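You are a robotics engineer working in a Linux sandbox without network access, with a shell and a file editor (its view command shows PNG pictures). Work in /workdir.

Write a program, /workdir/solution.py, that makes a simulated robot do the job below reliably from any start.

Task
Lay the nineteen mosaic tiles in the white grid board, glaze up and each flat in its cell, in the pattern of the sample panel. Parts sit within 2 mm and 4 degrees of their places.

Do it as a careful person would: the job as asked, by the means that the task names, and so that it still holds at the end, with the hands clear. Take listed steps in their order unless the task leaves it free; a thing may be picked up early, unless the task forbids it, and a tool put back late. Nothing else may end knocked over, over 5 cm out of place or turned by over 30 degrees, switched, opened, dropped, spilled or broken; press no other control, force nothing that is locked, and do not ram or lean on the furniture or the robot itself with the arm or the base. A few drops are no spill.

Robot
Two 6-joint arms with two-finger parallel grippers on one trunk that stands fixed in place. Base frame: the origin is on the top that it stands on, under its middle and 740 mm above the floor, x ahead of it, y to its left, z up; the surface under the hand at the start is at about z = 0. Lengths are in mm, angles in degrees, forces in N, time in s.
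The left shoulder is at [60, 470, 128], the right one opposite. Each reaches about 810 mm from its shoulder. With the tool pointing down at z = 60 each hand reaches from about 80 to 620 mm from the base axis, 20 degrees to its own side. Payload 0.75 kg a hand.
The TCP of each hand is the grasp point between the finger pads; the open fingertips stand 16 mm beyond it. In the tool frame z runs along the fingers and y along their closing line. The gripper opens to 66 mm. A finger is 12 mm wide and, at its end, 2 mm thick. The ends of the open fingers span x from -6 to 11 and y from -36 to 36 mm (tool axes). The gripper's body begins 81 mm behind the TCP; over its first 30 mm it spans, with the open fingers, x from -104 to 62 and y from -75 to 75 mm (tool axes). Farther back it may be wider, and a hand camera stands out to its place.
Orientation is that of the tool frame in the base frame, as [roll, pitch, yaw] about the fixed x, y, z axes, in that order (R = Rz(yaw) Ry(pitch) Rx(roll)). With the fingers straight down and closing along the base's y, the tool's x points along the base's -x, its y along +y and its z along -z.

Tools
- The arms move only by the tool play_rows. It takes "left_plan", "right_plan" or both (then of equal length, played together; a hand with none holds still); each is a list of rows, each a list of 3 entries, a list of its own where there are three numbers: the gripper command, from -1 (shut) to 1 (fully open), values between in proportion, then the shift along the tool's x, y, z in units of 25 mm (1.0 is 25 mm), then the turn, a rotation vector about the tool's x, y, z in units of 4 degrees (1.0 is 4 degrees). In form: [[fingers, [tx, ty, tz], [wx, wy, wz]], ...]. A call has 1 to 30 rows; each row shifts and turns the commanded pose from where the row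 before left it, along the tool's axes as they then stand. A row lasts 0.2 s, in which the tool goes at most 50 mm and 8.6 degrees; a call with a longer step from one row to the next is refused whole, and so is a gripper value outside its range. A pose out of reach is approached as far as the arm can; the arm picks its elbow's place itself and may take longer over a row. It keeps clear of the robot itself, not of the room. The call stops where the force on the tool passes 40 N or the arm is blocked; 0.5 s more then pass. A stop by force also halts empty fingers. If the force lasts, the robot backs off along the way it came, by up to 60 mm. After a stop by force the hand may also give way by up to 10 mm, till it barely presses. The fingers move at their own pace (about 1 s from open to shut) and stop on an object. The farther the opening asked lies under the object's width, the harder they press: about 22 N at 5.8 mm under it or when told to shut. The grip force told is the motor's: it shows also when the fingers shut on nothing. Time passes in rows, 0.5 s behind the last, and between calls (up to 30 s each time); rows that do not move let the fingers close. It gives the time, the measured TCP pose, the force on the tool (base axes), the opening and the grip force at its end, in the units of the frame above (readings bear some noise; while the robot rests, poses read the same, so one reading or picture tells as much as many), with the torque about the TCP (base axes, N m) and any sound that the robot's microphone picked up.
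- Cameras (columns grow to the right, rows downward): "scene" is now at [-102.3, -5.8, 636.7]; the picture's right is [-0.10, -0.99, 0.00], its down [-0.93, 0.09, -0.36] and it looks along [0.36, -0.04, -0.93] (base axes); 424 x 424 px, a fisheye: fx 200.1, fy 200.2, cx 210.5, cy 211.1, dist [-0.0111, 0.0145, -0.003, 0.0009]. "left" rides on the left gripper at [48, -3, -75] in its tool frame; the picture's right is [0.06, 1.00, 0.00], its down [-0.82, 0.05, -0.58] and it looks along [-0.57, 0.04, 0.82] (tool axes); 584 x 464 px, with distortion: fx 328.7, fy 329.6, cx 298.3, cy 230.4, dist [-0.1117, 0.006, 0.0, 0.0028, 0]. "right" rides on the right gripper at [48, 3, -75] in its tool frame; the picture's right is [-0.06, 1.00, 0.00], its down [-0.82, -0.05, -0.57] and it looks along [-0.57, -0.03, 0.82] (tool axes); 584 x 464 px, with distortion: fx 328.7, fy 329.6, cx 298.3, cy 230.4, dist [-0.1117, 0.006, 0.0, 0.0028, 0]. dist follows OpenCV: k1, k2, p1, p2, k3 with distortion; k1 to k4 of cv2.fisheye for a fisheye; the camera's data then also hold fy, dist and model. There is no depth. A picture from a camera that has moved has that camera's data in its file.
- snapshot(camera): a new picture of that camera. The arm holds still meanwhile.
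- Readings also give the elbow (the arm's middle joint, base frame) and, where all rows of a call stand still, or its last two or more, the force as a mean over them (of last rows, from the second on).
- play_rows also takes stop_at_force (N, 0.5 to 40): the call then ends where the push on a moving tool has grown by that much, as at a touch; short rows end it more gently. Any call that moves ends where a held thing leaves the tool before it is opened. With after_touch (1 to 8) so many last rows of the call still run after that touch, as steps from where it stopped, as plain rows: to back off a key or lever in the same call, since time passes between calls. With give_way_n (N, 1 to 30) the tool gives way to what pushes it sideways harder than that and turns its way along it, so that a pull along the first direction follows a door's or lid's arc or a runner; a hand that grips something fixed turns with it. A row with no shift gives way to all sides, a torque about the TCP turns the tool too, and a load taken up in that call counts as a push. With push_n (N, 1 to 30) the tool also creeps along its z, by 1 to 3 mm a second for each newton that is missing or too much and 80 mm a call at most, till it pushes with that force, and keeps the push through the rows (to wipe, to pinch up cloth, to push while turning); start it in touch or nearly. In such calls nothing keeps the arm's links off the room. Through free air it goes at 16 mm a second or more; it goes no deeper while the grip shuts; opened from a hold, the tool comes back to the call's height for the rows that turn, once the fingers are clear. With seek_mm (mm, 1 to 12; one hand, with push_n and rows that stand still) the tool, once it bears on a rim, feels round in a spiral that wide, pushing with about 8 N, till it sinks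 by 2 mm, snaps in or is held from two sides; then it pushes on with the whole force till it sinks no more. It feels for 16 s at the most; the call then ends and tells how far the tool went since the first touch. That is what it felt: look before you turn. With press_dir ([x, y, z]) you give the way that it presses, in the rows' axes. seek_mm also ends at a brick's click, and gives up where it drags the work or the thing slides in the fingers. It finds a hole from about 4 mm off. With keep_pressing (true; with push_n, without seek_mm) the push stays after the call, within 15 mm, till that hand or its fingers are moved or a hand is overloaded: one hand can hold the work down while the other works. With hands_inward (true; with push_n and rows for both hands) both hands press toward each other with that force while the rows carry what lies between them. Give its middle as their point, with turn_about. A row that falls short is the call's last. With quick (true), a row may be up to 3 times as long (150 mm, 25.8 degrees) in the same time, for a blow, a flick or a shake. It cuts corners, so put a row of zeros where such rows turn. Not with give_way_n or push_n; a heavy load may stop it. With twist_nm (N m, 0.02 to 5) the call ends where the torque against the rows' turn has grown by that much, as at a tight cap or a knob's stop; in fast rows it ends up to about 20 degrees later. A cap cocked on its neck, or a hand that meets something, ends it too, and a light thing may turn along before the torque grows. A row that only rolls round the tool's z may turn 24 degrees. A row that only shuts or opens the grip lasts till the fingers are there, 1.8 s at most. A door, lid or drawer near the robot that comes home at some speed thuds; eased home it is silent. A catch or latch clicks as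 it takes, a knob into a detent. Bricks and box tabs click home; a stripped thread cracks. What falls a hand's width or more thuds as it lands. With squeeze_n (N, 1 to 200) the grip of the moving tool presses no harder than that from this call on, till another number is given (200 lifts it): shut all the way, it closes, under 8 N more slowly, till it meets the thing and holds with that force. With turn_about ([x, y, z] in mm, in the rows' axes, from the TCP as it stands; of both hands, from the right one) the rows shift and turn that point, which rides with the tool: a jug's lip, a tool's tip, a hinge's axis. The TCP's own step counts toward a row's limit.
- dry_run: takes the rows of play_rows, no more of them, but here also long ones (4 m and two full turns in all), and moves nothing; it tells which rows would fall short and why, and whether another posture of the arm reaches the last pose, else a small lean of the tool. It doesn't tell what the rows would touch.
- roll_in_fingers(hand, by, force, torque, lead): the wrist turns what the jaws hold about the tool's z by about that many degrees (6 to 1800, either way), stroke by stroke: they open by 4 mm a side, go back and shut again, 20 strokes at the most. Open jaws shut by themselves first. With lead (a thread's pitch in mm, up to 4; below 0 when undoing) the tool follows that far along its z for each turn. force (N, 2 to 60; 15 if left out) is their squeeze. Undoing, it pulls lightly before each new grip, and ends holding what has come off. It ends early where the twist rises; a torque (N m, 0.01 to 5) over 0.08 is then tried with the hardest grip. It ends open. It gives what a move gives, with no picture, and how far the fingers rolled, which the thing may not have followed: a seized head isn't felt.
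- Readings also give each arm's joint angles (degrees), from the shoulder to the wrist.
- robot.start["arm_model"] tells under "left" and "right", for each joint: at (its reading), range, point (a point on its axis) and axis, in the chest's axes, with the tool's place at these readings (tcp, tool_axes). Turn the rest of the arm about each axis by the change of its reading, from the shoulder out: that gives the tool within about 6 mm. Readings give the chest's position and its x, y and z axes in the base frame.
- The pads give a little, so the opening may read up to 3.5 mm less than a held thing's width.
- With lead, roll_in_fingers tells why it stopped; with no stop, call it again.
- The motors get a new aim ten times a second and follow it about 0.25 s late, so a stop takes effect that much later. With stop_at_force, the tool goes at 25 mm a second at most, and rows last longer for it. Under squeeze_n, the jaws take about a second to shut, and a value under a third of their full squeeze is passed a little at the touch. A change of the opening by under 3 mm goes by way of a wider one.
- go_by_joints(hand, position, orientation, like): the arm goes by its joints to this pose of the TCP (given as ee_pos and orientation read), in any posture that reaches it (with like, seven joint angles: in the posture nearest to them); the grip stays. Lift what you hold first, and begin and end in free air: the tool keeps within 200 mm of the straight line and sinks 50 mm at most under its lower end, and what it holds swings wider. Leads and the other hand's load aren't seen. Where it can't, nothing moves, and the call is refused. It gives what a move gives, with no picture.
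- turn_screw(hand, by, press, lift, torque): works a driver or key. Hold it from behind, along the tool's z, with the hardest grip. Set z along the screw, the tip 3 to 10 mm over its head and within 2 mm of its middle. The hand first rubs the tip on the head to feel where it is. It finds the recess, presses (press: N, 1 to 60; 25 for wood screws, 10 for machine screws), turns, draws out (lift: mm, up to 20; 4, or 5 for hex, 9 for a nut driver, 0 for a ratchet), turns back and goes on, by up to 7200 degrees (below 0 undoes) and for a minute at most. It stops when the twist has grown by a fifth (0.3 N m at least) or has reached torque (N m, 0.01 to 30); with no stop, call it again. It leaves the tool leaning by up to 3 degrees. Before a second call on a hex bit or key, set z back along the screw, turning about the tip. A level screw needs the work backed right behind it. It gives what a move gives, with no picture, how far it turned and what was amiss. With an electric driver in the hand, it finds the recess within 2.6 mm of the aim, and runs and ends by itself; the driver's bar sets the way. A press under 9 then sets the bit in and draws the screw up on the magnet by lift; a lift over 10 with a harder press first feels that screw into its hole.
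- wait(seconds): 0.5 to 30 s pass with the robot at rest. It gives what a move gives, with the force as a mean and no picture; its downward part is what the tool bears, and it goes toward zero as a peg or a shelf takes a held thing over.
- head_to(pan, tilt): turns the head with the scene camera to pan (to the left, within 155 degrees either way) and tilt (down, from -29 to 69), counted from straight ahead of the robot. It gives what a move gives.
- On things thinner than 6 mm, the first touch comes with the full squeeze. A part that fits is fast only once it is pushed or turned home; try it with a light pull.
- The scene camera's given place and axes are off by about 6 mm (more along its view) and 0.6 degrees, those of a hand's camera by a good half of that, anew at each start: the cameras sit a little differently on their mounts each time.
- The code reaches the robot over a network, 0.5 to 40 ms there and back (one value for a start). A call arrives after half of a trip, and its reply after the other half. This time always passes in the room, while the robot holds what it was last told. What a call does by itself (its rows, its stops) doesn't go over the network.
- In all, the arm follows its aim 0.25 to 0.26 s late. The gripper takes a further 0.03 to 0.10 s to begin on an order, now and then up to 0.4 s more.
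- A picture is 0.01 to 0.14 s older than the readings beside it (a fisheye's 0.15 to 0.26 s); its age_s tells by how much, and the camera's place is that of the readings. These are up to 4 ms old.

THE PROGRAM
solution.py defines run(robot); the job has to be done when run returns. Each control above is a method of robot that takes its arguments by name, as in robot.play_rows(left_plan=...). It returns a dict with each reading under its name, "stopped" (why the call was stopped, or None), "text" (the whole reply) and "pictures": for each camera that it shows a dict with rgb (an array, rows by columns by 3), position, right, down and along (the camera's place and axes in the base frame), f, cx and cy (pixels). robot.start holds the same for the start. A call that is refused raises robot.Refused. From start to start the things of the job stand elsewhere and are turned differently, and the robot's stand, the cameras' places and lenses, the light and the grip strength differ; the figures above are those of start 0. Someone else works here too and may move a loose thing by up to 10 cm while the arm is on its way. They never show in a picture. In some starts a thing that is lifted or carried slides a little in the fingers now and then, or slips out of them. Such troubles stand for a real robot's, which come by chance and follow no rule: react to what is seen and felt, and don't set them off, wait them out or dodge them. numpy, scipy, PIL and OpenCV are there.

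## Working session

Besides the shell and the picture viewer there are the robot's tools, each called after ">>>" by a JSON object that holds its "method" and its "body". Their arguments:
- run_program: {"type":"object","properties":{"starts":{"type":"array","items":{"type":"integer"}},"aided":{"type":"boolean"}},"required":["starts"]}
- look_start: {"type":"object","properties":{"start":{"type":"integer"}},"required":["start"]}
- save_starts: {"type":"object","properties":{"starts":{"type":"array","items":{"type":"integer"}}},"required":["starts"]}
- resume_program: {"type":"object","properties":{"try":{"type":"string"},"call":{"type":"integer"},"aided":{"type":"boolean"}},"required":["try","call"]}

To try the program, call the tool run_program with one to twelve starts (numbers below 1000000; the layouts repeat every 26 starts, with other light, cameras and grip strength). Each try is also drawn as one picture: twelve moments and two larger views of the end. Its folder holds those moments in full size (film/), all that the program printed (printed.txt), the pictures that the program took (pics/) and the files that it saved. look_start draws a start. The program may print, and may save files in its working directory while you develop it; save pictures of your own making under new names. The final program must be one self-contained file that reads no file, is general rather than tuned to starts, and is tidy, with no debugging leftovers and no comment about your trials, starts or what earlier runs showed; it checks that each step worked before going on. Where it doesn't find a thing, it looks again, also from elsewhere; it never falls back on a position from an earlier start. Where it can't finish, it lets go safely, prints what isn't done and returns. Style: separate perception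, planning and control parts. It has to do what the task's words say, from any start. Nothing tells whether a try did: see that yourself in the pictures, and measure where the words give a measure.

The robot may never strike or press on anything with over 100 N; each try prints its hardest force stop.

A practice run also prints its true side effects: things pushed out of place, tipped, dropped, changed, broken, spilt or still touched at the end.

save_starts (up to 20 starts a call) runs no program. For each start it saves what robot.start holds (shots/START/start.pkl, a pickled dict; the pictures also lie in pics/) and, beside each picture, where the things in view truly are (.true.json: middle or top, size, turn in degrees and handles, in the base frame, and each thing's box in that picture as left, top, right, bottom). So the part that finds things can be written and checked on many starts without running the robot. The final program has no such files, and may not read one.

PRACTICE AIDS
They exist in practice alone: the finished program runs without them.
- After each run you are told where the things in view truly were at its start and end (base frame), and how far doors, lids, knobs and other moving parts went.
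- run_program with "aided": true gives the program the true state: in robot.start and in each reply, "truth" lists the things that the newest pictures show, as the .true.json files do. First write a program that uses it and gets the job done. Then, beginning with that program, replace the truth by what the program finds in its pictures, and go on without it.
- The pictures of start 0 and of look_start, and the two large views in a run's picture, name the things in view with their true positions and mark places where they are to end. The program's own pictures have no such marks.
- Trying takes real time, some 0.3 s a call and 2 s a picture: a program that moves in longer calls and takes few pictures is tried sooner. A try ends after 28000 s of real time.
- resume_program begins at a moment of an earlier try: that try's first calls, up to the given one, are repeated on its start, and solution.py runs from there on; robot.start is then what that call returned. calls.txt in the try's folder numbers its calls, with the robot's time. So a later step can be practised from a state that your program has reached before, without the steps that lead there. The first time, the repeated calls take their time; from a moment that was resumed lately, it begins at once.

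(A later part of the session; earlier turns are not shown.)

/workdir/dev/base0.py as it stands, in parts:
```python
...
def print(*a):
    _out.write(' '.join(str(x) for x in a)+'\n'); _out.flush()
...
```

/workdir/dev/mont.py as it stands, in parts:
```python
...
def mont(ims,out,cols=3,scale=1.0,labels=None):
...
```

View /workdir/v/a.png

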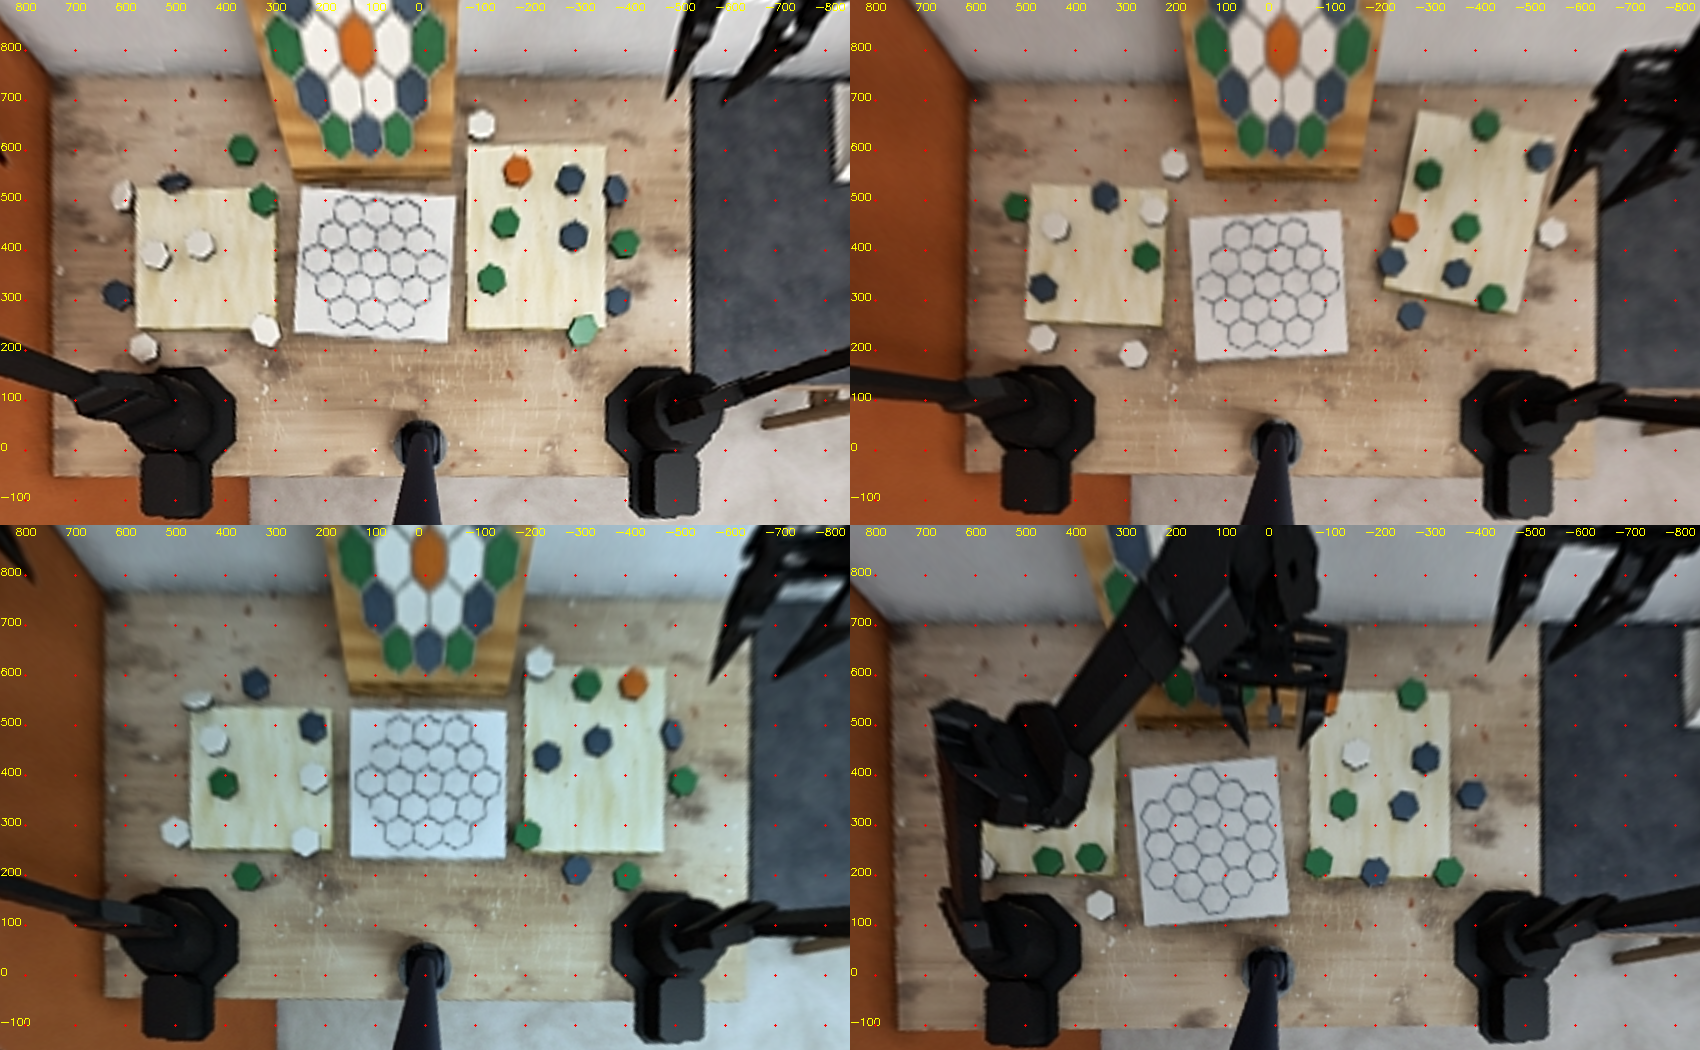

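```bash
cd /workdir; mkdir -p src; cat > src/a_geometry.py <<'EOF'
import itertools
from dataclasses import dataclass, field

import cv2
import numpy as np
from scipy.optimize import least_squares
from scipy.spatial.transform import Rotation

# ======================================================================
# Geometry. Lengths are in mm, angles in radians, poses are 4 x 4 matrices.
# ======================================================================

DEG = np.pi / 180
SIDES = ("left", "right")


def pose(position=(0, 0, 0), rotation=None):
    result = np.eye(4)
    result[:3, 3] = position
    if rotation is not None:
        result[:3, :3] = rotation
    return result


def turn(axis, angle):
    """The pose that turns about the x, y or z axis (0, 1 or 2)."""
    i, j = (axis + 1) % 3, (axis + 2) % 3
    result = np.eye(4)
    result[i, i] = result[j, j] = np.cos(angle)
    result[j, i] = np.sin(angle)
    result[i, j] = -result[j, i]
    return result


def shift(x=0.0, y=0.0, z=0.0):
    return pose((x, y, z))


def inverse(frame):
    return pose(-frame[:3, :3].T @ frame[:3, 3], frame[:3, :3].T)


def apply(frame, points):
    return np.asarray(points, float) @ frame[:3, :3].T + frame[:3, 3]


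def motion(vector):
    """The pose of a shift (first three numbers) and a rotation vector (last three)."""
    return pose(vector[:3], cv2.Rodrigues(np.array(vector[3:], float))[0])


def rotation_vector(rotation):
    return Rotation.from_matrix(rotation[:3, :3]).as_rotvec()


def difference(target, origin):
    """Shift and rotation vector, in the outer axes, that lead from origin to target."""
    return np.r_[target[:3, 3] - origin[:3, 3], rotation_vector(target[:3, :3] @ origin[:3, :3].T)]


def wrap(angle, period=2 * np.pi):
    return (angle + period / 2) % period - period / 2


def unit(vectors):
    return vectors / (np.linalg.norm(vectors, axis=-1, keepdims=True) + 1e-12)


def yaw_of(frame):
    return np.arctan2(-frame[0, 1], frame[1, 1])


def tilt_of(frame):
    return np.arccos(min(1.0, abs(frame[2, 2])))


def tool_down(position, yaw, pitch=0.0):
    """A tool that points down, its camera facing along yaw; pitch lifts the camera."""
    return pose(position) @ turn(2, yaw) @ turn(1, np.pi + pitch)


class Kinematics:
    """Closed-form model of one arm: waist, shoulder, elbow and a three-joint wrist."""

    UPPER, ELBOW_OFFSET, FOREARM, HAND = 300.0, 60.0, 300.0, 199.7
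    LOW = np.array([-170, -98, 30, -80, 12, -168]) * DEG
    HIGH = np.array([170, 66, 172, 80, 121, 168]) * DEG

    def __init__(self, shoulder):
        self.shoulder = np.array(shoulder, float)

    def forward(self, q):
        return (pose(self.shoulder) @ turn(2, q[0]) @ turn(1, q[1])
                @ shift(self.ELBOW_OFFSET, 0, self.UPPER) @ turn(1, q[2] - np.pi / 2)
                @ shift(self.FOREARM) @ turn(0, q[3]) @ turn(1, q[4]) @ turn(0, q[5])
                @ shift(self.HAND) @ turn(1, np.pi / 2))

    def joints(self, tool):
        """Joint angles for a tool pose; the arm is stretched if the pose is too far."""
        wrist = tool[:3, 3] - self.HAND * tool[:3, 2] - self.shoulder
        radius, span = np.hypot(wrist[0], wrist[1]), np.linalg.norm(wrist)
        upper = np.hypot(self.UPPER, self.ELBOW_OFFSET)
        bend = (upper ** 2 + span ** 2 - self.FOREARM ** 2) / (2 * upper * span)
        lean = np.arctan2(radius, wrist[2]) - np.arccos(np.clip(bend, -1, 1))
        waist = np.arctan2(wrist[1], wrist[0])
        shoulder = lean - np.arctan2(self.ELBOW_OFFSET, self.UPPER)
        forearm = np.arctan2(radius - upper * np.sin(lean), wrist[2] - upper * np.cos(lean))
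        w = (turn(2, waist) @ turn(1, forearm - np.pi / 2)).T[:3, :3] @ (tool @ turn(1, -np.pi / 2))[:3, :3]
        return np.array([waist, shoulder, forearm - shoulder, np.arctan2(w[1, 0], -w[2, 0]),
                         np.arccos(np.clip(w[0, 0], -1, 1)), np.arctan2(w[0, 1], w[0, 2])])

    def reaches(self, tool):
        q = self.joints(tool)
        return bool(np.all(q > self.LOW) and np.all(q < self.HIGH))

    def jacobian(self, q, point):
        """Motion of a point of the tool, and the tool's turn, for each joint."""
        at = self.forward(q) @ point
        return np.column_stack([difference(self.forward(q + 1e-5 * e) @ point, at) / 1e-5 for e in np.eye(6)])

    def levers(self, q):
        """Level distances (m) from the shoulder, elbow and wrist to the tool."""
        hand = self.HAND * np.hypot(np.cos(q[4]) * np.sin(q[1] + q[2]) + np.sin(q[4]) * np.cos(q[3]) * np.cos(q[1] + q[2]), 0)
        hand = self.HAND * (np.cos(q[4]) * np.sin(q[1] + q[2]) + np.sin(q[4]) * np.cos(q[3]) * np.cos(q[1] + q[2]))
        forearm = self.FOREARM * np.sin(q[1] + q[2])
        upper = self.UPPER * np.sin(q[1]) + self.ELBOW_OFFSET * np.cos(q[1])
        return np.array([upper, forearm, hand]) / 1000

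    def polar(self, tool):
        """Azimuth, radius and height about the shoulder, and the tool's yaw from that azimuth."""
        x, y, _ = tool[:3, 3] - self.shoulder
        azimuth, roll = np.arctan2(y, x), self.joints(tool)[5]
        return np.array([azimuth, np.hypot(x, y), tool[2, 3], wrap(yaw_of(tool) - azimuth + roll) - roll])

    def sweep(self, start, end, step, angle_step=7 * DEG):
        """Poses from start to end on a spiral about the shoulder, without winding the wrist up."""
        a, b = self.polar(start), self.polar(end)
        lean_a, lean_b = (turn(2, -yaw_of(t))[:3, :3] @ t[:3, :3] for t in (start, end))
        lean = rotation_vector(lean_b @ lean_a.T)
        d = b - a
        length = np.linalg.norm([d[0] * max(a[1], b[1]), d[1], d[2]])
        angle = np.hypot(max(abs(d[0] + d[3]), abs(d[3])), np.linalg.norm(lean))
        count = int(max(length / step, angle / angle_step)) + 1
        poses = []
        for t in np.arange(1, count + 1) / count:
            azimuth, radius, z, yaw = a + t * d
            place = self.shoulder[:2] + radius * np.array([np.cos(azimuth), np.sin(azimuth)])
            poses.append(shift(*place, z) @ turn(2, azimuth + yaw) @ motion(np.r_[0, 0, 0, t * lean]) @ pose(rotation=lean_a))
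        return poses
EOF
sed -i '/np.hypot(np.cos(q\[4\])/d' src/a_geometry.py
cat > src/d_control.py <<'EOF'


# ======================================================================
# Control
# ======================================================================

class Servo:
    """Moves one arm in the frame of its own readings, making up for sag and joint friction."""

    JITTER = 0.11 * DEG
    SUBSETS = [list(s) for n in range(1, 7) for s in itertools.combinations(range(6), n)]

    def __init__(self, robot, side):
        self.robot, self.side = robot, side
        model = robot.start["arm_model"][side]
        self.kin = Kinematics(np.round(np.add(model["point"][1], robot.start["chest position"])))
        self.reply = robot.start
        self.aim = self.tool
        self.fingers = 1.0
        self.trim = np.zeros((2, 6))
        self.heading = np.zeros(6)

    @property
    def tool(self):
        rotation = Rotation.from_euler("xyz", self.reply[self.side + "_orientation"], degrees=True)
        return pose(self.reply[self.side + "_ee_pos"], rotation.as_matrix())

    @property
    def width(self):
        return self.reply[self.side + "_gripper_width"]

    def lead(self, q, heading):
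        """How far each joint's aim must lie from q to move it up (1), down (-1) or not at all (0)."""
        upper, forearm, hand = self.kin.levers(q)
        load = max(upper + 0.6 * forearm + 0.3 * hand, 0.0)
        sag = np.array([0, 0.3 + 2.0 * load, 0.3, 0, 0, 0])
        friction = np.array([0.14, 0.55 + 1.7 * load, 0.45, 0.25, 0.25, 0.15])
        trim = self.trim.mean(0) + heading * (self.trim[1] - self.trim[0]) / 2
        return (heading * friction - sag) * DEG + trim

    def anchor(self, tool):
        """Goes to a pose by the joints, which also makes the commanded pose known."""
        angles = Rotation.from_matrix(tool[:3, :3]).as_euler("xyz", degrees=True)
        self.reply = self.robot.go_by_joints(hand=self.side, position=tool[:3, 3].tolist(), orientation=angles.tolist())
        self.aim = tool

    def play(self, aims, **options):
        rows, last = [], self.aim
        for aim in aims:
            step = inverse(last) @ aim
            parts = int(max(np.linalg.norm(step[:3, 3]) / 48, np.linalg.norm(rotation_vector(step)) / (8.4 * DEG))) + 1
            origin, vector = last, np.r_[step[:3, 3], rotation_vector(step)]
            for k in range(1, parts + 1):
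                following = origin @ motion(vector * k / parts)
                step = inverse(last) @ following
                rows.append([self.fingers, (step[:3, 3] / 25).tolist(), (rotation_vector(step) / (4 * DEG)).tolist()])
                last = following
        self.aim = last
        for k in range(0, len(rows), 30):
            self.reply = self.robot.play_rows(**{self.side + "_plan": rows[k:k + 30]}, **options)
            if self.reply["stopped"]:
                return False
        return True

    def follow(self, poses, rest=1):
        """Goes through the poses, one a row."""
        start = q = self.kin.joints(self.tool)
        aims = []
        for tool in poses:
            following = self.kin.joints(tool)
            self.heading = np.where(abs(following - q) > 0.04 * DEG, np.sign(following - q), self.heading)
            q = following
            aims.append(self.kin.forward(q + self.lead(q, self.heading)))
        done = self.play(aims + aims[-1:] * rest)
        self.note(start, q, 'follow')
        return done

    def note(self, start, wanted, tag):
        pass

    def learn(self, start, gain):
        """Adjusts the leads of the joints that have just moved to what they showed."""
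        q = self.kin.joints(self.tool)
        miss = self.kin.joints(self.aim) - q - self.lead(q, self.heading)
        moved = (q - start) * self.heading > 0.05 * DEG
        for j in np.flatnonzero(self.heading):
            if moved[j] or miss[j] * self.heading[j] > 0:
                side = int(self.heading[j] > 0)
                self.trim[side, j] += gain * miss[j]
                self.trim[1 - side, j] += 0.5 * gain * miss[j]

    def settle(self, target, tolerance, point=np.eye(4), tries=10):
        """Corrects the pose with the joints that disturb it least; returns the miss in tolerances."""
        for attempt in range(tries + 1):
            error = difference(target @ point, self.tool @ point) / tolerance
            miss = max(np.hypot(*error[:2]), abs(error[2]), np.hypot(*error[3:5]), abs(error[5]))
            if miss <= 1 or attempt == tries:
                return miss
            q = self.kin.joints(self.tool)
            effect = self.kin.jacobian(q, point) / np.array(tolerance)[:, None]
            best, step = np.inf, None
            for subset in self.SUBSETS:
                columns = effect[:, subset]
                change = np.linalg.lstsq(columns, error, rcond=None)[0]
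                cost = np.sum((columns @ change - error) ** 2) + np.sum((columns * self.JITTER) ** 2)
                if cost < best:
                    best, step = cost, np.zeros(6)
                    step[subset] = change
            self.heading = np.sign(step)
            if not self.play([self.kin.forward(q + step + self.lead(q + step, self.heading))]):
                return np.inf
            self.note(q, q + step, 'settle')
            self.learn(q, 0.4)
EOF
cat > dev/logger.py <<'EOF'


import pickle, time
_out=open('out.txt','w')
def say(*a):
    _out.write(' '.join(str(x) for x in a)+'\n'); _out.flush()
np.set_printoptions(suppress=True,linewidth=200,precision=2)
MOVES=[]; SHOTS=[]
def _note(self,start,wanted,tag):
    MOVES.append(dict(side=self.side,tag=tag,start=start,wanted=wanted,q=self.kin.joints(self.tool),aim=self.kin.joints(self.aim),heading=self.heading.copy(),trim=self.trim.copy()))
Servo.note=_note
def dump():
    pickle.dump(MOVES,open('moves.pkl','wb')); pickle.dump(SHOTS,open('shots.pkl','wb'))
EOF
cat > dev/exp4.py <<'EOF'
def run(robot):
    t0=time.time()
    S={s:Servo(robot,s) for s in SIDES}; truth={}
    def addtruth(r):
        for t in r.get('truth',[]): truth[(t['name'],tuple(t['centre']))]=t
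    addtruth(robot.start)
    def snap(c,tag,**k):
        r=robot.snapshot(camera=c); addtruth(r)
        SHOTS.append(dict(tag=tag,cam=c,pic=r['pictures'][c],tool=S[c].tool if c in S else None,width=S[c].width if c in S else None,truth=r.get('truth'),**k))
    def go(s,T,step=35): S[s].follow(S[s].kin.sweep(S[s].tool,T,step))
    sg={'left':1,'right':-1}
    park={s:tool_down([230,sg[s]*500,300],0) for s in SIDES}
    for s in SIDES: S[s].anchor(park[s])
    robot.head_to(pan=0,tilt=55); snap('scene','scene')
    board=[t for t in truth.values() if t['name']=='grid board'][0]; B=np.array(board['centre'])
    rng=np.random.default_rng(int(B[0]))
    tol=np.array([.5,.5,.8,1*DEG,1*DEG,.8*DEG])
    for s in SIDES:
        k=S[s].kin
        for x,y in (((260,420),(430,400)) if s=='left' else ((250,-330),(450,-330),(400,-150))):
            go(s,tool_down([x,y,260],0,25*DEG)); snap(s,'survey')
        n=0
        for _ in range(3000):
            T=tool_down(B+np.r_[rng.uniform(-100,50),rng.uniform(-100,100),rng.uniform(70,110)],rng.uniform(-np.pi,np.pi),rng.uniform(-25,25)*DEG)
            if not k.reaches(T) or not k.reaches(shift(0,0,25)@T): continue
            go(s,shift(0,0,25)@T); go(s,T,12); m=len(MOVES); miss=S[s].settle(T,tol); say(s,'settle',len(MOVES)-m,round(miss,2))
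            snap(s,'board'); n+=1
            if n==7: break
        go(s,shift(0,0,30)@S[s].tool)
        tiles=[t for t in truth.values() if t['name']=='mosaic tile' and t['centre'][1]*sg[s]>B[1]*sg[s] and t['centre'][0]<545]
        tiles.sort(key=lambda t:-t['tilt'])
        for t in tiles[:4]:
            c=np.array(t['centre']); az=np.arctan2(*(c-k.shoulder)[[1,0]])
            T=tool_down(c+[0,0,100],az+rng.uniform(-.5,.5),0)
            if not k.reaches(T): continue
            go(s,T); snap(s,'tile_far',tile=t)
            T=shift(0,0,-55)@T; go(s,T,12); m=len(MOVES); miss=S[s].settle(T,tol); say(s,'settle',len(MOVES)-m,round(miss,2)); snap(s,'tile_near',tile=t)
            go(s,shift(0,0,55)@T)
        go(s,park[s])
    SHOTS.append(dict(tag='truth',truth=list(truth.values())))
    say(time.time()-t0); dump()
EOF
cat src/a_geometry.py src/d_control.py dev/logger.py dev/exp4.py > solution.py
```

```text
(no output)
```

>>> {"method": "run_program", "body": {"starts": [1,14,20,25], "aided": true}}

```text
start 1: the program ran to its end; ended at 241 s after 239 calls; force stops 0; side effects: none; picture: runs/007_start1/film.png
truly, at the start (base frame, mm): grid board middle [313.0, 93.0, 10.0], turned -90.0 degrees; mosaic tile middle [455.0, -371.0, 14.0], turned 79.0 degrees; mosaic tile middle [275.0, 569.0, 15.0], turned -116.0 degrees; mosaic tile middle [485.0, 435.0, 5.0], turned -10.0 degrees; mosaic tile middle [189.0, -108.0, 20.0], turned 76.0 degrees; mosaic tile middle [259.0, 410.0, 20.0], turned -121.0 degrees; mosaic tile middle [385.0, 297.0, 20.0], turned 28.0 degrees; mosaic tile middle [286.0, -407.0, 5.0], turned -95.0 degrees; mosaic tile middle [271.0, -131.0, 20.0], turned 16.0 degrees; mosaic tile middle [489.0, 350.0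, 5.0], turned -114.0 degrees; mosaic tile middle [541.0, -250.0, 20.0], turned 143.0 degrees; mosaic tile middle [150.0, 336.0, 5.0], turned -47.0 degrees; mosaic tile middle [142.0, -293.0, 5.0], turned 86.0 degrees; mosaic tile middle [561.0, -114.0, 14.0], turned -171.0 degrees; mosaic tile middle [414.0, -260.0, 20.0], turned -153.0 degrees; mosaic tile middle [181.0, 577.0, 13.0], turned 77.0 degrees
truly, at the end (base frame, mm): grid board middle [313.0, 93.0, 10.0], turned -90.0 degrees; mosaic tile middle [455.0, -371.0, 14.0], turned 79.0 degrees; mosaic tile middle [275.0, 569.0, 15.0], turned -116.0 degrees; mosaic tile middle [485.0, 435.0, 5.0], turned -10.0 degrees; mosaic tile middle [189.0, -108.0, 20.0], turned 76.0 degrees; mosaic tile middle [259.0, 410.0, 20.0], turned -121.0 degrees; mosaic tile middle [385.0, 297.0, 20.0], turned 28.0 degrees; mosaic tile middle [286.0, -407.0, 5.0], turned -95.0 degrees; mosaic tile middle [271.0, -131.0, 20.0], turned 16.0 degrees; mosaic tile middle [489.0, 350.0, 5.0], turned -114.0 degrees; mosaic tile middle [541.0, -250.0, 20.0], turned 143.0 degrees; mosaic tile middle [150.0, 336.0, 5.0], turned -47.0 degrees; mosaic tile middle [142.0, -293.0, 5.0], turned 86.0 degrees; mosaic tile middle [561.0, -114.0, 14.0], turned -171.0 degrees; mosaic tile middle [414.0, -260.0, 20.0], turned -153.0 degrees; mosaic tile middle [181.0, 577.0, 13.0], turned 77.0 degrees

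start 14: the program ran to its end; ended at 301 s after 256 calls; force stops 13, the hardest at 47 N; side effects: controller leaflet was pushed out of place; picture: runs/007_start14/film.png
truly, at the start (base frame, mm): grid board middle [359.0, 89.0, 10.0], turned -93.0 degrees; mosaic tile middle [228.0, -314.0, 17.0], turned -171.0 degrees; mosaic tile middle [515.0, 476.0, 16.0], turned 136.0 degrees; mosaic tile middle [589.0, 350.0, 5.0], turned 0.0 degrees; mosaic tile middle [503.0, -382.0, 14.0], turned -108.0 degrees; mosaic tile middle [372.0, 510.0, 20.0], turned -6.0 degrees; mosaic tile middle [228.0, 300.0, 18.0], turned 100.0 degrees; mosaic tile middle [292.0, -389.0, 5.0], turned -95.0 degrees; mosaic tile middle [433.0, -165.0, 20.0], turned -111.0 degrees; mosaic tile middle [199.0, 545.0, 5.0], turned -38.0 degrees; mosaic tile middle [534.0, -188.0, 20.0], turned 105.0 degrees; mosaic tile middle [392.0, 424.0, 20.0], turned 103.0 degrees; mosaic tile middle [325.0, -138.0, 20.0], turned 159.0 degrees; mosaic tile middle [517.0, -291.0, 20.0], turned 71.0 degrees; mosaic tile middle [637.0, -121.0, 5.0], turned -92.0 degrees; mosaic tile middle [490.0, 578.0, 13.0], turned 53.0 degrees
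truly, at the end (base frame, mm): grid board middle [359.0, 89.0, 10.0], turned -93.0 degrees; mosaic tile middle [228.0, -314.0, 17.0], turned -171.0 degrees; mosaic tile middle [515.0, 476.0, 16.0], turned 136.0 degrees; mosaic tile middle [589.0, 350.0, 5.0], turned 0.0 degrees; mosaic tile middle [503.0, -382.0, 14.0], turned -108.0 degrees; mosaic tile middle [372.0, 510.0, 20.0], turned -6.0 degrees; mosaic tile middle [228.0, 300.0, 18.0], turned 100.0 degrees; mosaic tile middle [292.0, -389.0, 5.0], turned -95.0 degrees; mosaic tile middle [433.0, -165.0, 20.0], turned -111.0 degrees; mosaic tile middle [199.0, 545.0, 5.0], turned -38.0 degrees; mosaic tile middle [534.0, -188.0, 20.0], turned 105.0 degrees; mosaic tile middle [392.0, 424.0, 20.0], turned 103.0 degrees; mosaic tile middle [325.0, -138.0, 20.0], turned 159.0 degrees; mosaic tile middle [517.0, -291.0, 20.0], turned 71.0 degrees; mosaic tile middle [637.0, -121.0, 5.0], turned -92.0 degrees; mosaic tile middle [490.0, 578.0, 13.0], turned 53.0 degrees

start 20: the program ran to its end; ended at 270 s after 235 calls; force stops 0; side effects: none; picture: runs/007_start20/film.png
truly, at the start (base frame, mm): grid board middle [253.0, 114.0, 10.0], turned 175.0 degrees; mosaic tile middle [273.0, -286.0, 20.0], turned -94.0 degrees; mosaic tile middle [459.0, 379.0, 20.0], turned -17.0 degrees; mosaic tile middle [231.0, -130.0, 19.0], turned -102.0 degrees; mosaic tile middle [553.0, 525.0, 5.0], turned 6.0 degrees; mosaic tile middle [334.0, 337.0, 20.0], turned 121.0 degrees; mosaic tile middle [375.0, -285.0, 20.0], turned -8.0 degrees; mosaic tile middle [273.0, -400.0, 5.0], turned -178.0 degrees; mosaic tile middle [565.0, -218.0, 20.0], turned 176.0 degrees; mosaic tile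 middle [204.0, -211.0, 5.0], turned 179.0 degrees; mosaic tile middle [453.0, -345.0, 20.0], turned 177.0 degrees; mosaic tile middle [487.0, -247.0, 20.0], turned -67.0 degrees; mosaic tile middle [241.0, 474.0, 20.0], turned 122.0 degrees; mosaic tile middle [449.0, -130.0, 20.0], turned -58.0 degrees; mosaic tile middle [187.0, 312.0, 5.0], turned 92.0 degrees; mosaic tile middle [332.0, -138.0, 20.0], turned 144.0 degrees
truly, at the end (base frame, mm): grid board middle [253.0, 114.0, 10.0], turned 175.0 degrees; mosaic tile middle [273.0, -286.0, 20.0], turned -94.0 degrees; mosaic tile middle [540.0, 384.0, 5.0], turned -89.0 degrees; mosaic tile middle [459.0, 379.0, 20.0], turned -17.0 degrees; mosaic tile middle [231.0, -130.0, 19.0], turned -102.0 degrees; mosaic tile middle [553.0, 525.0, 5.0], turned 6.0 degrees; mosaic tile middle [334.0, 337.0, 20.0], turned 121.0 degrees; mosaic tile middle [375.0, -285.0, 20.0], turned -8.0 degrees; mosaic tile middle [273.0, -400.0, 5.0], turned -178.0 degrees; mosaic tile middle [207.0, 561.0, 5.0], turned -96.0 degrees; mosaic tile middle [565.0, -218.0, 20.0], turned 176.0 degrees; mosaic tile middle [331.0, 604.0, 5.0], turned -170.0 degrees; mosaic tile middle [204.0, -211.0, 5.0], turned 179.0 degrees; mosaic tile middle [453.0, -345.0, 20.0], turned 177.0 degrees; mosaic tile middle [487.0, -247.0, 20.0], turned -67.0 degrees; mosaic tile middle [241.0, 474.0, 20.0], turned 122.0 degrees

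start 25: the program ran to its end; ended at 309 s after 269 calls; force stops 1, the hardest at 43 N; side effects: none; picture: runs/007_start25/film.png
truly, at the start (base frame, mm): grid board middle [344.0, 89.0, 10.0], turned -90.0 degrees; mosaic tile middle [282.0, -458.0, 18.0], turned 172.0 degrees; mosaic tile middle [259.0, 401.0, 20.0], turned 84.0 degrees; mosaic tile middle [390.0, -166.0, 20.0], turned 128.0 degrees; mosaic tile middle [183.0, 315.0, 5.0], turned -99.0 degrees; mosaic tile middle [521.0, -215.0, 20.0], turned -76.0 degrees; mosaic tile middle [410.0, -418.0, 18.0], turned -143.0 degrees; mosaic tile middle [193.0, 518.0, 13.0], turned 15.0 degrees; mosaic tile middle [524.0, -130.0, 20.0], turned -125.0 degrees; mosaic tile middle [356.0, 597.0, 5.0], turned 170.0 degrees; mosaic tile middle [218.0, -205.0, 20.0], turned -120.0 degrees; mosaic tile middle [490.0, -333.0, 20.0], turned -88.0 degrees; mosaic tile middle [570.0, -278.0, 20.0], turned -167.0 degrees; mosaic tile middle [365.0, 408.0, 20.0], turned -106.0 degrees; mosaic tile middle [235.0, -369.0, 20.0], turned -50.0 degrees; mosaic tile middle [324.0, 300.0, 20.0], turned -124.0 degrees
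truly, at the end (base frame, mm): grid board middle [344.0, 89.0, 10.0], turned -90.0 degrees; mosaic tile middle [283.0, -460.0, 17.0], turned 171.0 degrees; mosaic tile middle [259.0, 401.0, 20.0], turned 84.0 degrees; mosaic tile middle [453.0, 356.0, 20.0], turned -27.0 degrees; mosaic tile middle [394.0, -161.0, 20.0], turned 133.0 degrees; mosaic tile middle [479.0, 600.0, 5.0], turned -18.0 degrees; mosaic tile middle [183.0, 315.0, 5.0], turned -99.0 degrees; mosaic tile middle [522.0, -215.0, 20.0], turned -76.0 degrees; mosaic tile middle [410.0, -421.0, 17.0], turned -140.0 degrees; mosaic tile middle [193.0, 518.0, 13.0], turned 15.0 degrees; mosaic tile middle [524.0, -130.0, 20.0], turned -125.0 degrees; mosaic tile middle [356.0, 597.0, 5.0], turned 170.0 degrees; mosaic tile middle [218.0, -204.0, 20.0], turned -120.0 degrees; mosaic tile middle [491.0, -333.0, 20.0], turned -88.0 degrees; mosaic tile middle [571.0, -278.0, 20.0], turned -167.0 degrees; mosaic tile middle [365.0, 408.0, 20.0], turned -106.0 degrees
```

```bash
cd /workdir; for d in runs/007*; do cat $d/out.txt | sed 's/settle//' | tr '\n' ';'; echo; done; ls -la --time-style=full-iso runs/007*/out.txt; df -h . | tail -1
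```

```text
left  4 0.67;left  3 0.96;left  1 0.56;left  2 0.64;left  3 0.68;left  2 0.98;left  1 0.75;left  2 0.63;left  3 0.51;left  1 0.89;left  7 0.8;right  10 2.86;right  10 10.41;right  10 3.36;right  10 7.12;right  10 3.56;right  10 6.48;right  10 5.12;right  10 9.06;right  10 16.75;right  10 23.24;right  10 4.04;154.86828112602234;
left  6 0.58;left  10 3.4;left  2 0.58;left  0 0.72;left  0 0.74;left  1 0.94;left  6 0.99;left  1 0.72;left  6 1.0;left  1 0.6;left  10 2.09;right  10 441.23;right  10 643.05;right  10 641.5;right  4 inf;right  6 inf;right  10 1235.16;right  1 inf;right  4 inf;right  0 inf;right  1 inf;right  1 inf;202.0165090560913;
left  2 0.92;left  3 0.81;left  5 0.8;left  2 0.77;left  1 0.43;left  3 0.8;left  3 0.57;left  2 0.45;left  0 1.0;left  1 0.28;left  2 0.42;right  10 10.2;right  10 7.57;right  10 13.45;right  10 15.32;right  10 1.97;right  10 9.87;right  6 0.74;right  10 2.41;right  10 3.35;right  10 4.05;right  10 3.16;171.55197024345398;
left  5 0.4;left  0 0.89;left  0 0.83;left  4 0.94;left  7 0.47;left  1 0.9;left  3 0.69;left  6 0.92;left  10 0.86;left  10 1.22;left  10 1.78;right  10 59.37;right  10 38.41;right  10 58.81;right  10 33.12;right  10 32.41;right  10 35.96;right  10 64.56;right  10 65.33;right  10 97.47;right  10 40.68;right  10 15.88;196.62874269485474;
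-rw-r--r-- 1 agent agent 461 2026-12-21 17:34:21.184246581 +0000 runs/007_start1/out.txt
-rw-r--r-- 1 agent agent 451 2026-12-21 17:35:08.396971169 +0000 runs/007_start14/out.txt
-rw-r--r-- 1 agent agent 457 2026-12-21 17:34:38.768247626 +0000 runs/007_start20/out.txt
-rw-r--r-- 1 agent agent 471 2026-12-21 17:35:03.046962000 +0000 runs/007_start25/out.txt
/dev/vda        252G  1.7G   80G   3% /
```

```bash
cd /workdir; cat > dev/t5.py <<'EOF'
import pickle,numpy as np
np.set_printoptions(suppress=True,linewidth=200,precision=1)
for s in (1,14,20,25):
    M=pickle.load(open(f'runs/007_start{s}/moves.pkl','rb'))
    print(s)
    for side,n in (('left',2),('right',6)):
      for m in [m for m in M if m['side']==side][:n]:
        print(m['side'][0],m['tag'],np.degrees(m['start']),np.degrees(m['wanted']),'e',np.degrees(m['aim']-m['q']))
EOF
python3 dev/t5.py | sed 's/  */ /g'; head -12 runs/007_start14/calls.txt
```

```text
1
l follow [ 10.4 -32.1 105.9 0. 106.8 10.3] [-10. -13.4 102. -4.7 116. -11.1] e [-0.4 -0. -0.9 -0.1 0.4 -0.3]
l follow [ -9.8 -13.2 102.2 -4.8 115.8 -10.9] [ -8.8 21.3 58.1 -4.5 125.3 -10.6] e [ 0.3 -0.4 -0.6 0. 0.4 0.3]
r follow [ -9.8 -32.3 106.1 -0.1 107.1 -9.9] [ 27. -9.8 98.4 12.1 113.5 29.7] e [ 0.1 0.4 -1.2 0.1 0.6 0.2]
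r follow [ 27.1 -9.9 98.9 12.2 113.1 29.6] [ 16.4 31.5 41.3 9.1 130.9 21. ] e [ -1.8 7.6 -13.7 -0.2 5.9 -1.1]
r follow [ 18.1 24.1 54.2 9. 125.3 21.9] [ 37. 48.2 11.3 22.7 138.6 51.7] e [ -2.7 13.3 -26.7 3.3 12.5 2.8]
r follow [ 39.8 34.3 38.7 19.3 125.2 48.6] [ 68. 26.2 73.9 7.8 65.1 152. ] e [-3.3 0.3 -2. 1. 0.8 -3.3]
r follow [ 71.4 26. 75.1 6.6 64. 155.5] [ 68. 27.3 77. 8.1 61. 151.3] e [-3.7 0.6 -1.3 1.5 1.1 -4.2]
r settle [ 71.6 26.9 78.4 6.9 59.7 155.4] [ 68. 26.9 77.7 8.2 60.2 151.2] e [-3.6 -1. -1.5 1.4 0.9 -4.1]
14
l follow [ 10.3 -32.2 106. 0. 106.8 10.2] [-10. -13.4 102. -4.7 116. -11.1] e [ 0. 0. -0.7 -0.4 0.4 0. ]
l follow [-10.1 -13.2 102. -4.6 115.9 -11.3] [ -8.8 21.3 58.1 -4.5 125.3 -10.6] e [ 0.1 -0.3 -0.9 -0. 0.3 0.3]
r follow [ -9.9 -32.3 106.1 0.2 106.6 -9.7] [ 27. -9.8 98.4 12.1 113.5 29.7] e [ 0.2 0.1 -1. 0.3 0.4 0.2]
r follow [ 27. -9.7 98.6 12. 113.3 29.7] [ 16.4 31.5 41.3 9.1 130.9 21. ] e [ -1.6 7. -13.2 -0.2 5.7 -0.9]
r follow [ 17.9 24.7 53.8 9. 125.5 21.7] [ 37. 48.2 11.3 22.7 138.6 51.7] e [ 2.5 15.5 -30.2 5.4 11.8 9. ]
r follow [ 34.7 32.1 42.3 17.1 125.9 42.4] [ 60.4 47. 37.8 -16.5 83.3 -125.4] e [ 24.1 13.5 -9.5 -25.3 -42.5 -148.5]
r follow [ 36.4 30.9 47.5 9. 125.5 23. ] [ 60.4 46.6 43.4 -16.8 78.3 -123.9] e [ 15.2 30. -29. -38.6 -21.7 -196.7]
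r settle [45.3 16.6 72.6 22.1 99.8 72.7] [ 40. 15.8 95.3 37.6 28. 200.3] e [ -8.7 -20.7 57.2 13.5 -98. -248.2]
20
l follow [ 9.8 -32.3 106.1 -0. 107.3 9.9] [-10. -13.4 102. -4.7 116. -11.1] e [-0.1 0.2 -0.8 -0.2 0.3 -0. ]
l follow [-10. -13.4 102.1 -4.7 116. -11.2] [ -8.8 21.3 58.1 -4.5 125.3 -10.6] e [ 0.1 -0. -0.9 0.3 0.3 0.2]
r follow [ -9.8 -32.4 106.1 0. 106.6 -9.9] [ 27. -9.8 98.4 12.1 113.5 29.7] e [ 0. 0. -0.7 0.1 0.3 0. ]
r follow [ 27.2 -9.6 98.4 12.2 113.4 29.8] [ 16.4 31.5 41.3 9.1 130.9 21. ] e [ -1.6 6.9 -13. -0.2 5.5 -0.8]
r follow [ 17.9 24.8 53.5 9.1 125.6 21.7] [ 37. 48.2 11.3 22.7 138.6 51.7] e [ -2.2 12.9 -26.1 3.3 12.6 3.3]
r follow [ 39.4 34.7 38.2 19.2 125.1 48.2] [ 82.9 30.5 68.9 -23.3 81.6 94.3] e [-2.8 -1. 0.2 -0.2 -0.9 -2.8]
r follow [ 85.8 31.6 68. -23.3 82.8 97.2] [ 82.9 31.6 71.9 -23.6 77.8 96. ] e [-3.2 -2.3 1. -0.1 -1.5 -3.1]
r settle [ 86. 31.6 71.1 -23.8 79.1 98.9] [ 83. 31.6 71.9 -23.8 78.1 96. ] e [-3.1 -1.1 0.7 -0.1 -1.1 -2.9]
25
l follow [ 9.8 -32.2 106. 0.1 107.2 9.9] [-10. -13.4 102. -4.7 116. -11.1] e [-0.6 -0. -0.8 -0.5 0.2 -0.8]
l follow [ -9.5 -13.1 102. -4.5 116.1 -10.5] [ -8.8 21.3 58.1 -4.5 125.3 -10.6] e [ 0.1 -0.1 -1.1 -0.3 0.4 -0.1]
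r follow [-10. -32.2 106.1 0.2 106.6 -10.1] [ 27. -9.8 98.4 12.1 113.5 29.7] e [ 0.4 0.3 -0.8 0.2 -0. 0.3]
r follow [ 26.8 -9.9 98.4 12.1 113.7 29.6] [ 16.4 31.5 41.3 9.1 130.9 21. ] e [ -1.8 7.5 -13.8 -0.4 5.7 -1.1]
r follow [ 18.1 24.2 54.3 9.2 125.5 21.9] [ 37. 48.2 11.3 22.7 138.6 51.7] e [ 5.7 18.5 -34.3 6.7 12.2 13. ]
r follow [ 31.4 29.1 46.3 15.9 125.5 38.5] [ 57.7 48.6 35.2 16. 102.5 69.6] e [ 3.5 15.5 -28.5 0.9 10.2 6.5]
r follow [54.3 33.3 62.9 14.9 92.1 63.3] [57.7 48. 41.2 15.8 97.4 68.1] e [ 3.3 13.5 -25.2 1. 9.2 6.1]
r settle [54.5 34.6 65.6 15. 88.4 62.2] [58. 45.3 46.8 15.7 94.5 67.5] e [ 3.4 10.8 -21.9 0.9 7.7 5.5]
1 1.6 s go_by_joints
2 2.9 s go_by_joints
3 4.0 s head_to
4 4.1 s snapshot
5 5.8 s play_rows
6 5.8 s snapshot
7 7.6 s play_rows
8 7.6 s snapshot
9 14.2 s play_rows
10 15.3 s play_rows
11 16.1 s play_rows
12 16.8 s play_rows
```

```bash
cd /workdir; cat > dev/t5.py <<'EOF'
import pickle,numpy as np,glob,sys
exec(open('src/a_geometry.py').read())
np.set_printoptions(suppress=True,linewidth=200,precision=2)
K=Kinematics([60,470,128])
R=[]
for k,f in enumerate(sorted(glob.glob(sys.argv[1]+'/moves.pkl'))):
    for m in pickle.load(open(f,'rb')):
        if m['side'] in sys.argv[2]: m['run']=k; R.append(m)
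for j in range(6):
  for tag in ('follow','settle'):
    X=[];Y=[];run=[]
    for m in R:
        if m['tag']!=tag or m['heading'][j]==0: continue
        if (m['q']-m['start'])[j]*m['heading'][j]<(1 if tag=='follow' else .07)*DEG: continue
        l=K.levers(m['q']); h=m['heading'][j]
        lv={1:[l[0],l[1]+l[2]*.3],2:[l[1],l[2]],4:[l[2]]}.get(j,[])
        X.append(np.r_[1,lv,h,h*np.array(lv)]);Y.append((m['aim']-m['q'])[j]/DEG);run.append(m['run'])
    X=np.array(X);Y=np.array(Y);run=np.array(run)
    if len(Y)<8: continue
    r=least_squares(lambda c:np.r_[X@c-Y,c*.02],np.zeros(X.shape[1]),loss='soft_l1',f_scale=.2)
    res=(Y-X@r.x); hh=X[:,X.shape[1]//2]
    print(j,tag,len(Y),r.x,'sd %.2f'%res.std(),'per run',np.array([[res[run==k].mean(),(res*hh)[run==k].mean()] for k in np.unique(run)]).T.round(2).tolist())
E=np.array([(m['q']-m['wanted'])/DEG for m in R if m['tag']=='settle']);H=np.array([m['heading'] for m in R if m['tag']=='settle'])
for j in range(6): print(j,'settle err moved',(E[:,j]*H[:,j])[H[:,j]!=0].mean().round(2),E[H[:,j]!=0,j].std().round(2),(H[:,j]!=0).sum(),'still',E[H[:,j]==0,j].mean().round(2),E[H[:,j]==0,j].std().round(2))
EOF
python3 dev/t5.py 'runs/007*' left
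```

```text
0 follow 46 [-0.03  0.19] sd 0.24 per run [[-0.05, 0.05, 0.06, -0.14], [-0.04, -0.03, 0.06, 0.07]]
0 settle 10 [-0.25  0.29] sd 0.09 per run [[0.07, -0.02], [-0.05, 0.01]]
1 follow 100 [ 0.92 -3.83 -5.4  -0.23  1.73  3.49] sd 0.29 per run [[0.01, 0.04, -0.12, 0.18], [-0.02, -0.08, 0.0, 0.14]]
1 settle 60 [ 1.16 -6.33 -5.14  0.82  0.71  0.37] sd 0.24 per run [[-0.08, -0.02, -0.16, 0.09], [-0.15, -0.0, 0.02, 0.0]]
2 follow 109 [ 0.82 -4.09 -1.3  -0.98  5.05  0.33] sd 0.33 per run [[-0.0, -0.2, 0.02, 0.27], [0.08, 0.03, -0.04, -0.06]]
3 follow 20 [-0.02  0.21] sd 0.17 per run [[0.02, 0.04, 0.14, -0.12], [-0.02, -0.05, 0.12, 0.02]]
3 settle 66 [0.02 0.17] sd 0.14 per run [[0.03, -0.01, 0.01, -0.0], [0.05, -0.1, 0.01, 0.05]]
4 follow 102 [-0.04 -0.2   0.24 -1.09] sd 0.44 per run [[-0.03, 0.22, 0.01, -0.5], [0.01, 0.01, -0.01, 0.02]]
4 settle 75 [-0.17  1.04  0.11  0.34] sd 0.55 per run [[0.14, 0.28, 0.03, -0.6], [0.13, -0.05, 0.01, -0.02]]
5 follow 62 [-0.01  0.19] sd 0.28 per run [[0.03, 0.09, -0.03, -0.11], [-0.08, -0.01, 0.06, 0.06]]
5 settle 60 [-0.05  0.14] sd 0.25 per run [[-0.0, 0.14, 0.13, -0.12], [-0.04, -0.12, -0.07, 0.13]]
0 settle err moved -0.17 0.21 14 still -0.02 0.07
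1 settle err moved -0.04 0.29 78 still -0.0 0.05
2 settle err moved -0.13 0.19 3 still 0.0 0.07
3 settle err moved 0.02 0.16 82 still 0.03 0.09
4 settle err moved -0.01 0.22 95 still -0.0 0.1
5 settle err moved -0.0 0.23 81 still -0.05 0.14
```

```bash
cd /workdir; cat > dev/t6.py <<'EOF'
import pickle,sys,numpy as np
sys.path.insert(0,'dev'); from mont import mont
ims=[]
for s in (1,14,20,25):
    S=pickle.load(open(f'runs/007_start{s}/shots.pkl','rb'))
    sv=[x for x in S if x['tag']=='survey']; nr=[x for x in S if x['tag']=='tile_near']
    ims+=[x['pic']['rgb'][...,::-1] for x in (sv[0],sv[2],nr[0],nr[2])]
mont(ims,'v/a.png',4,.8)
EOF
python3 dev/t6.py
```

```text
(no output)
```

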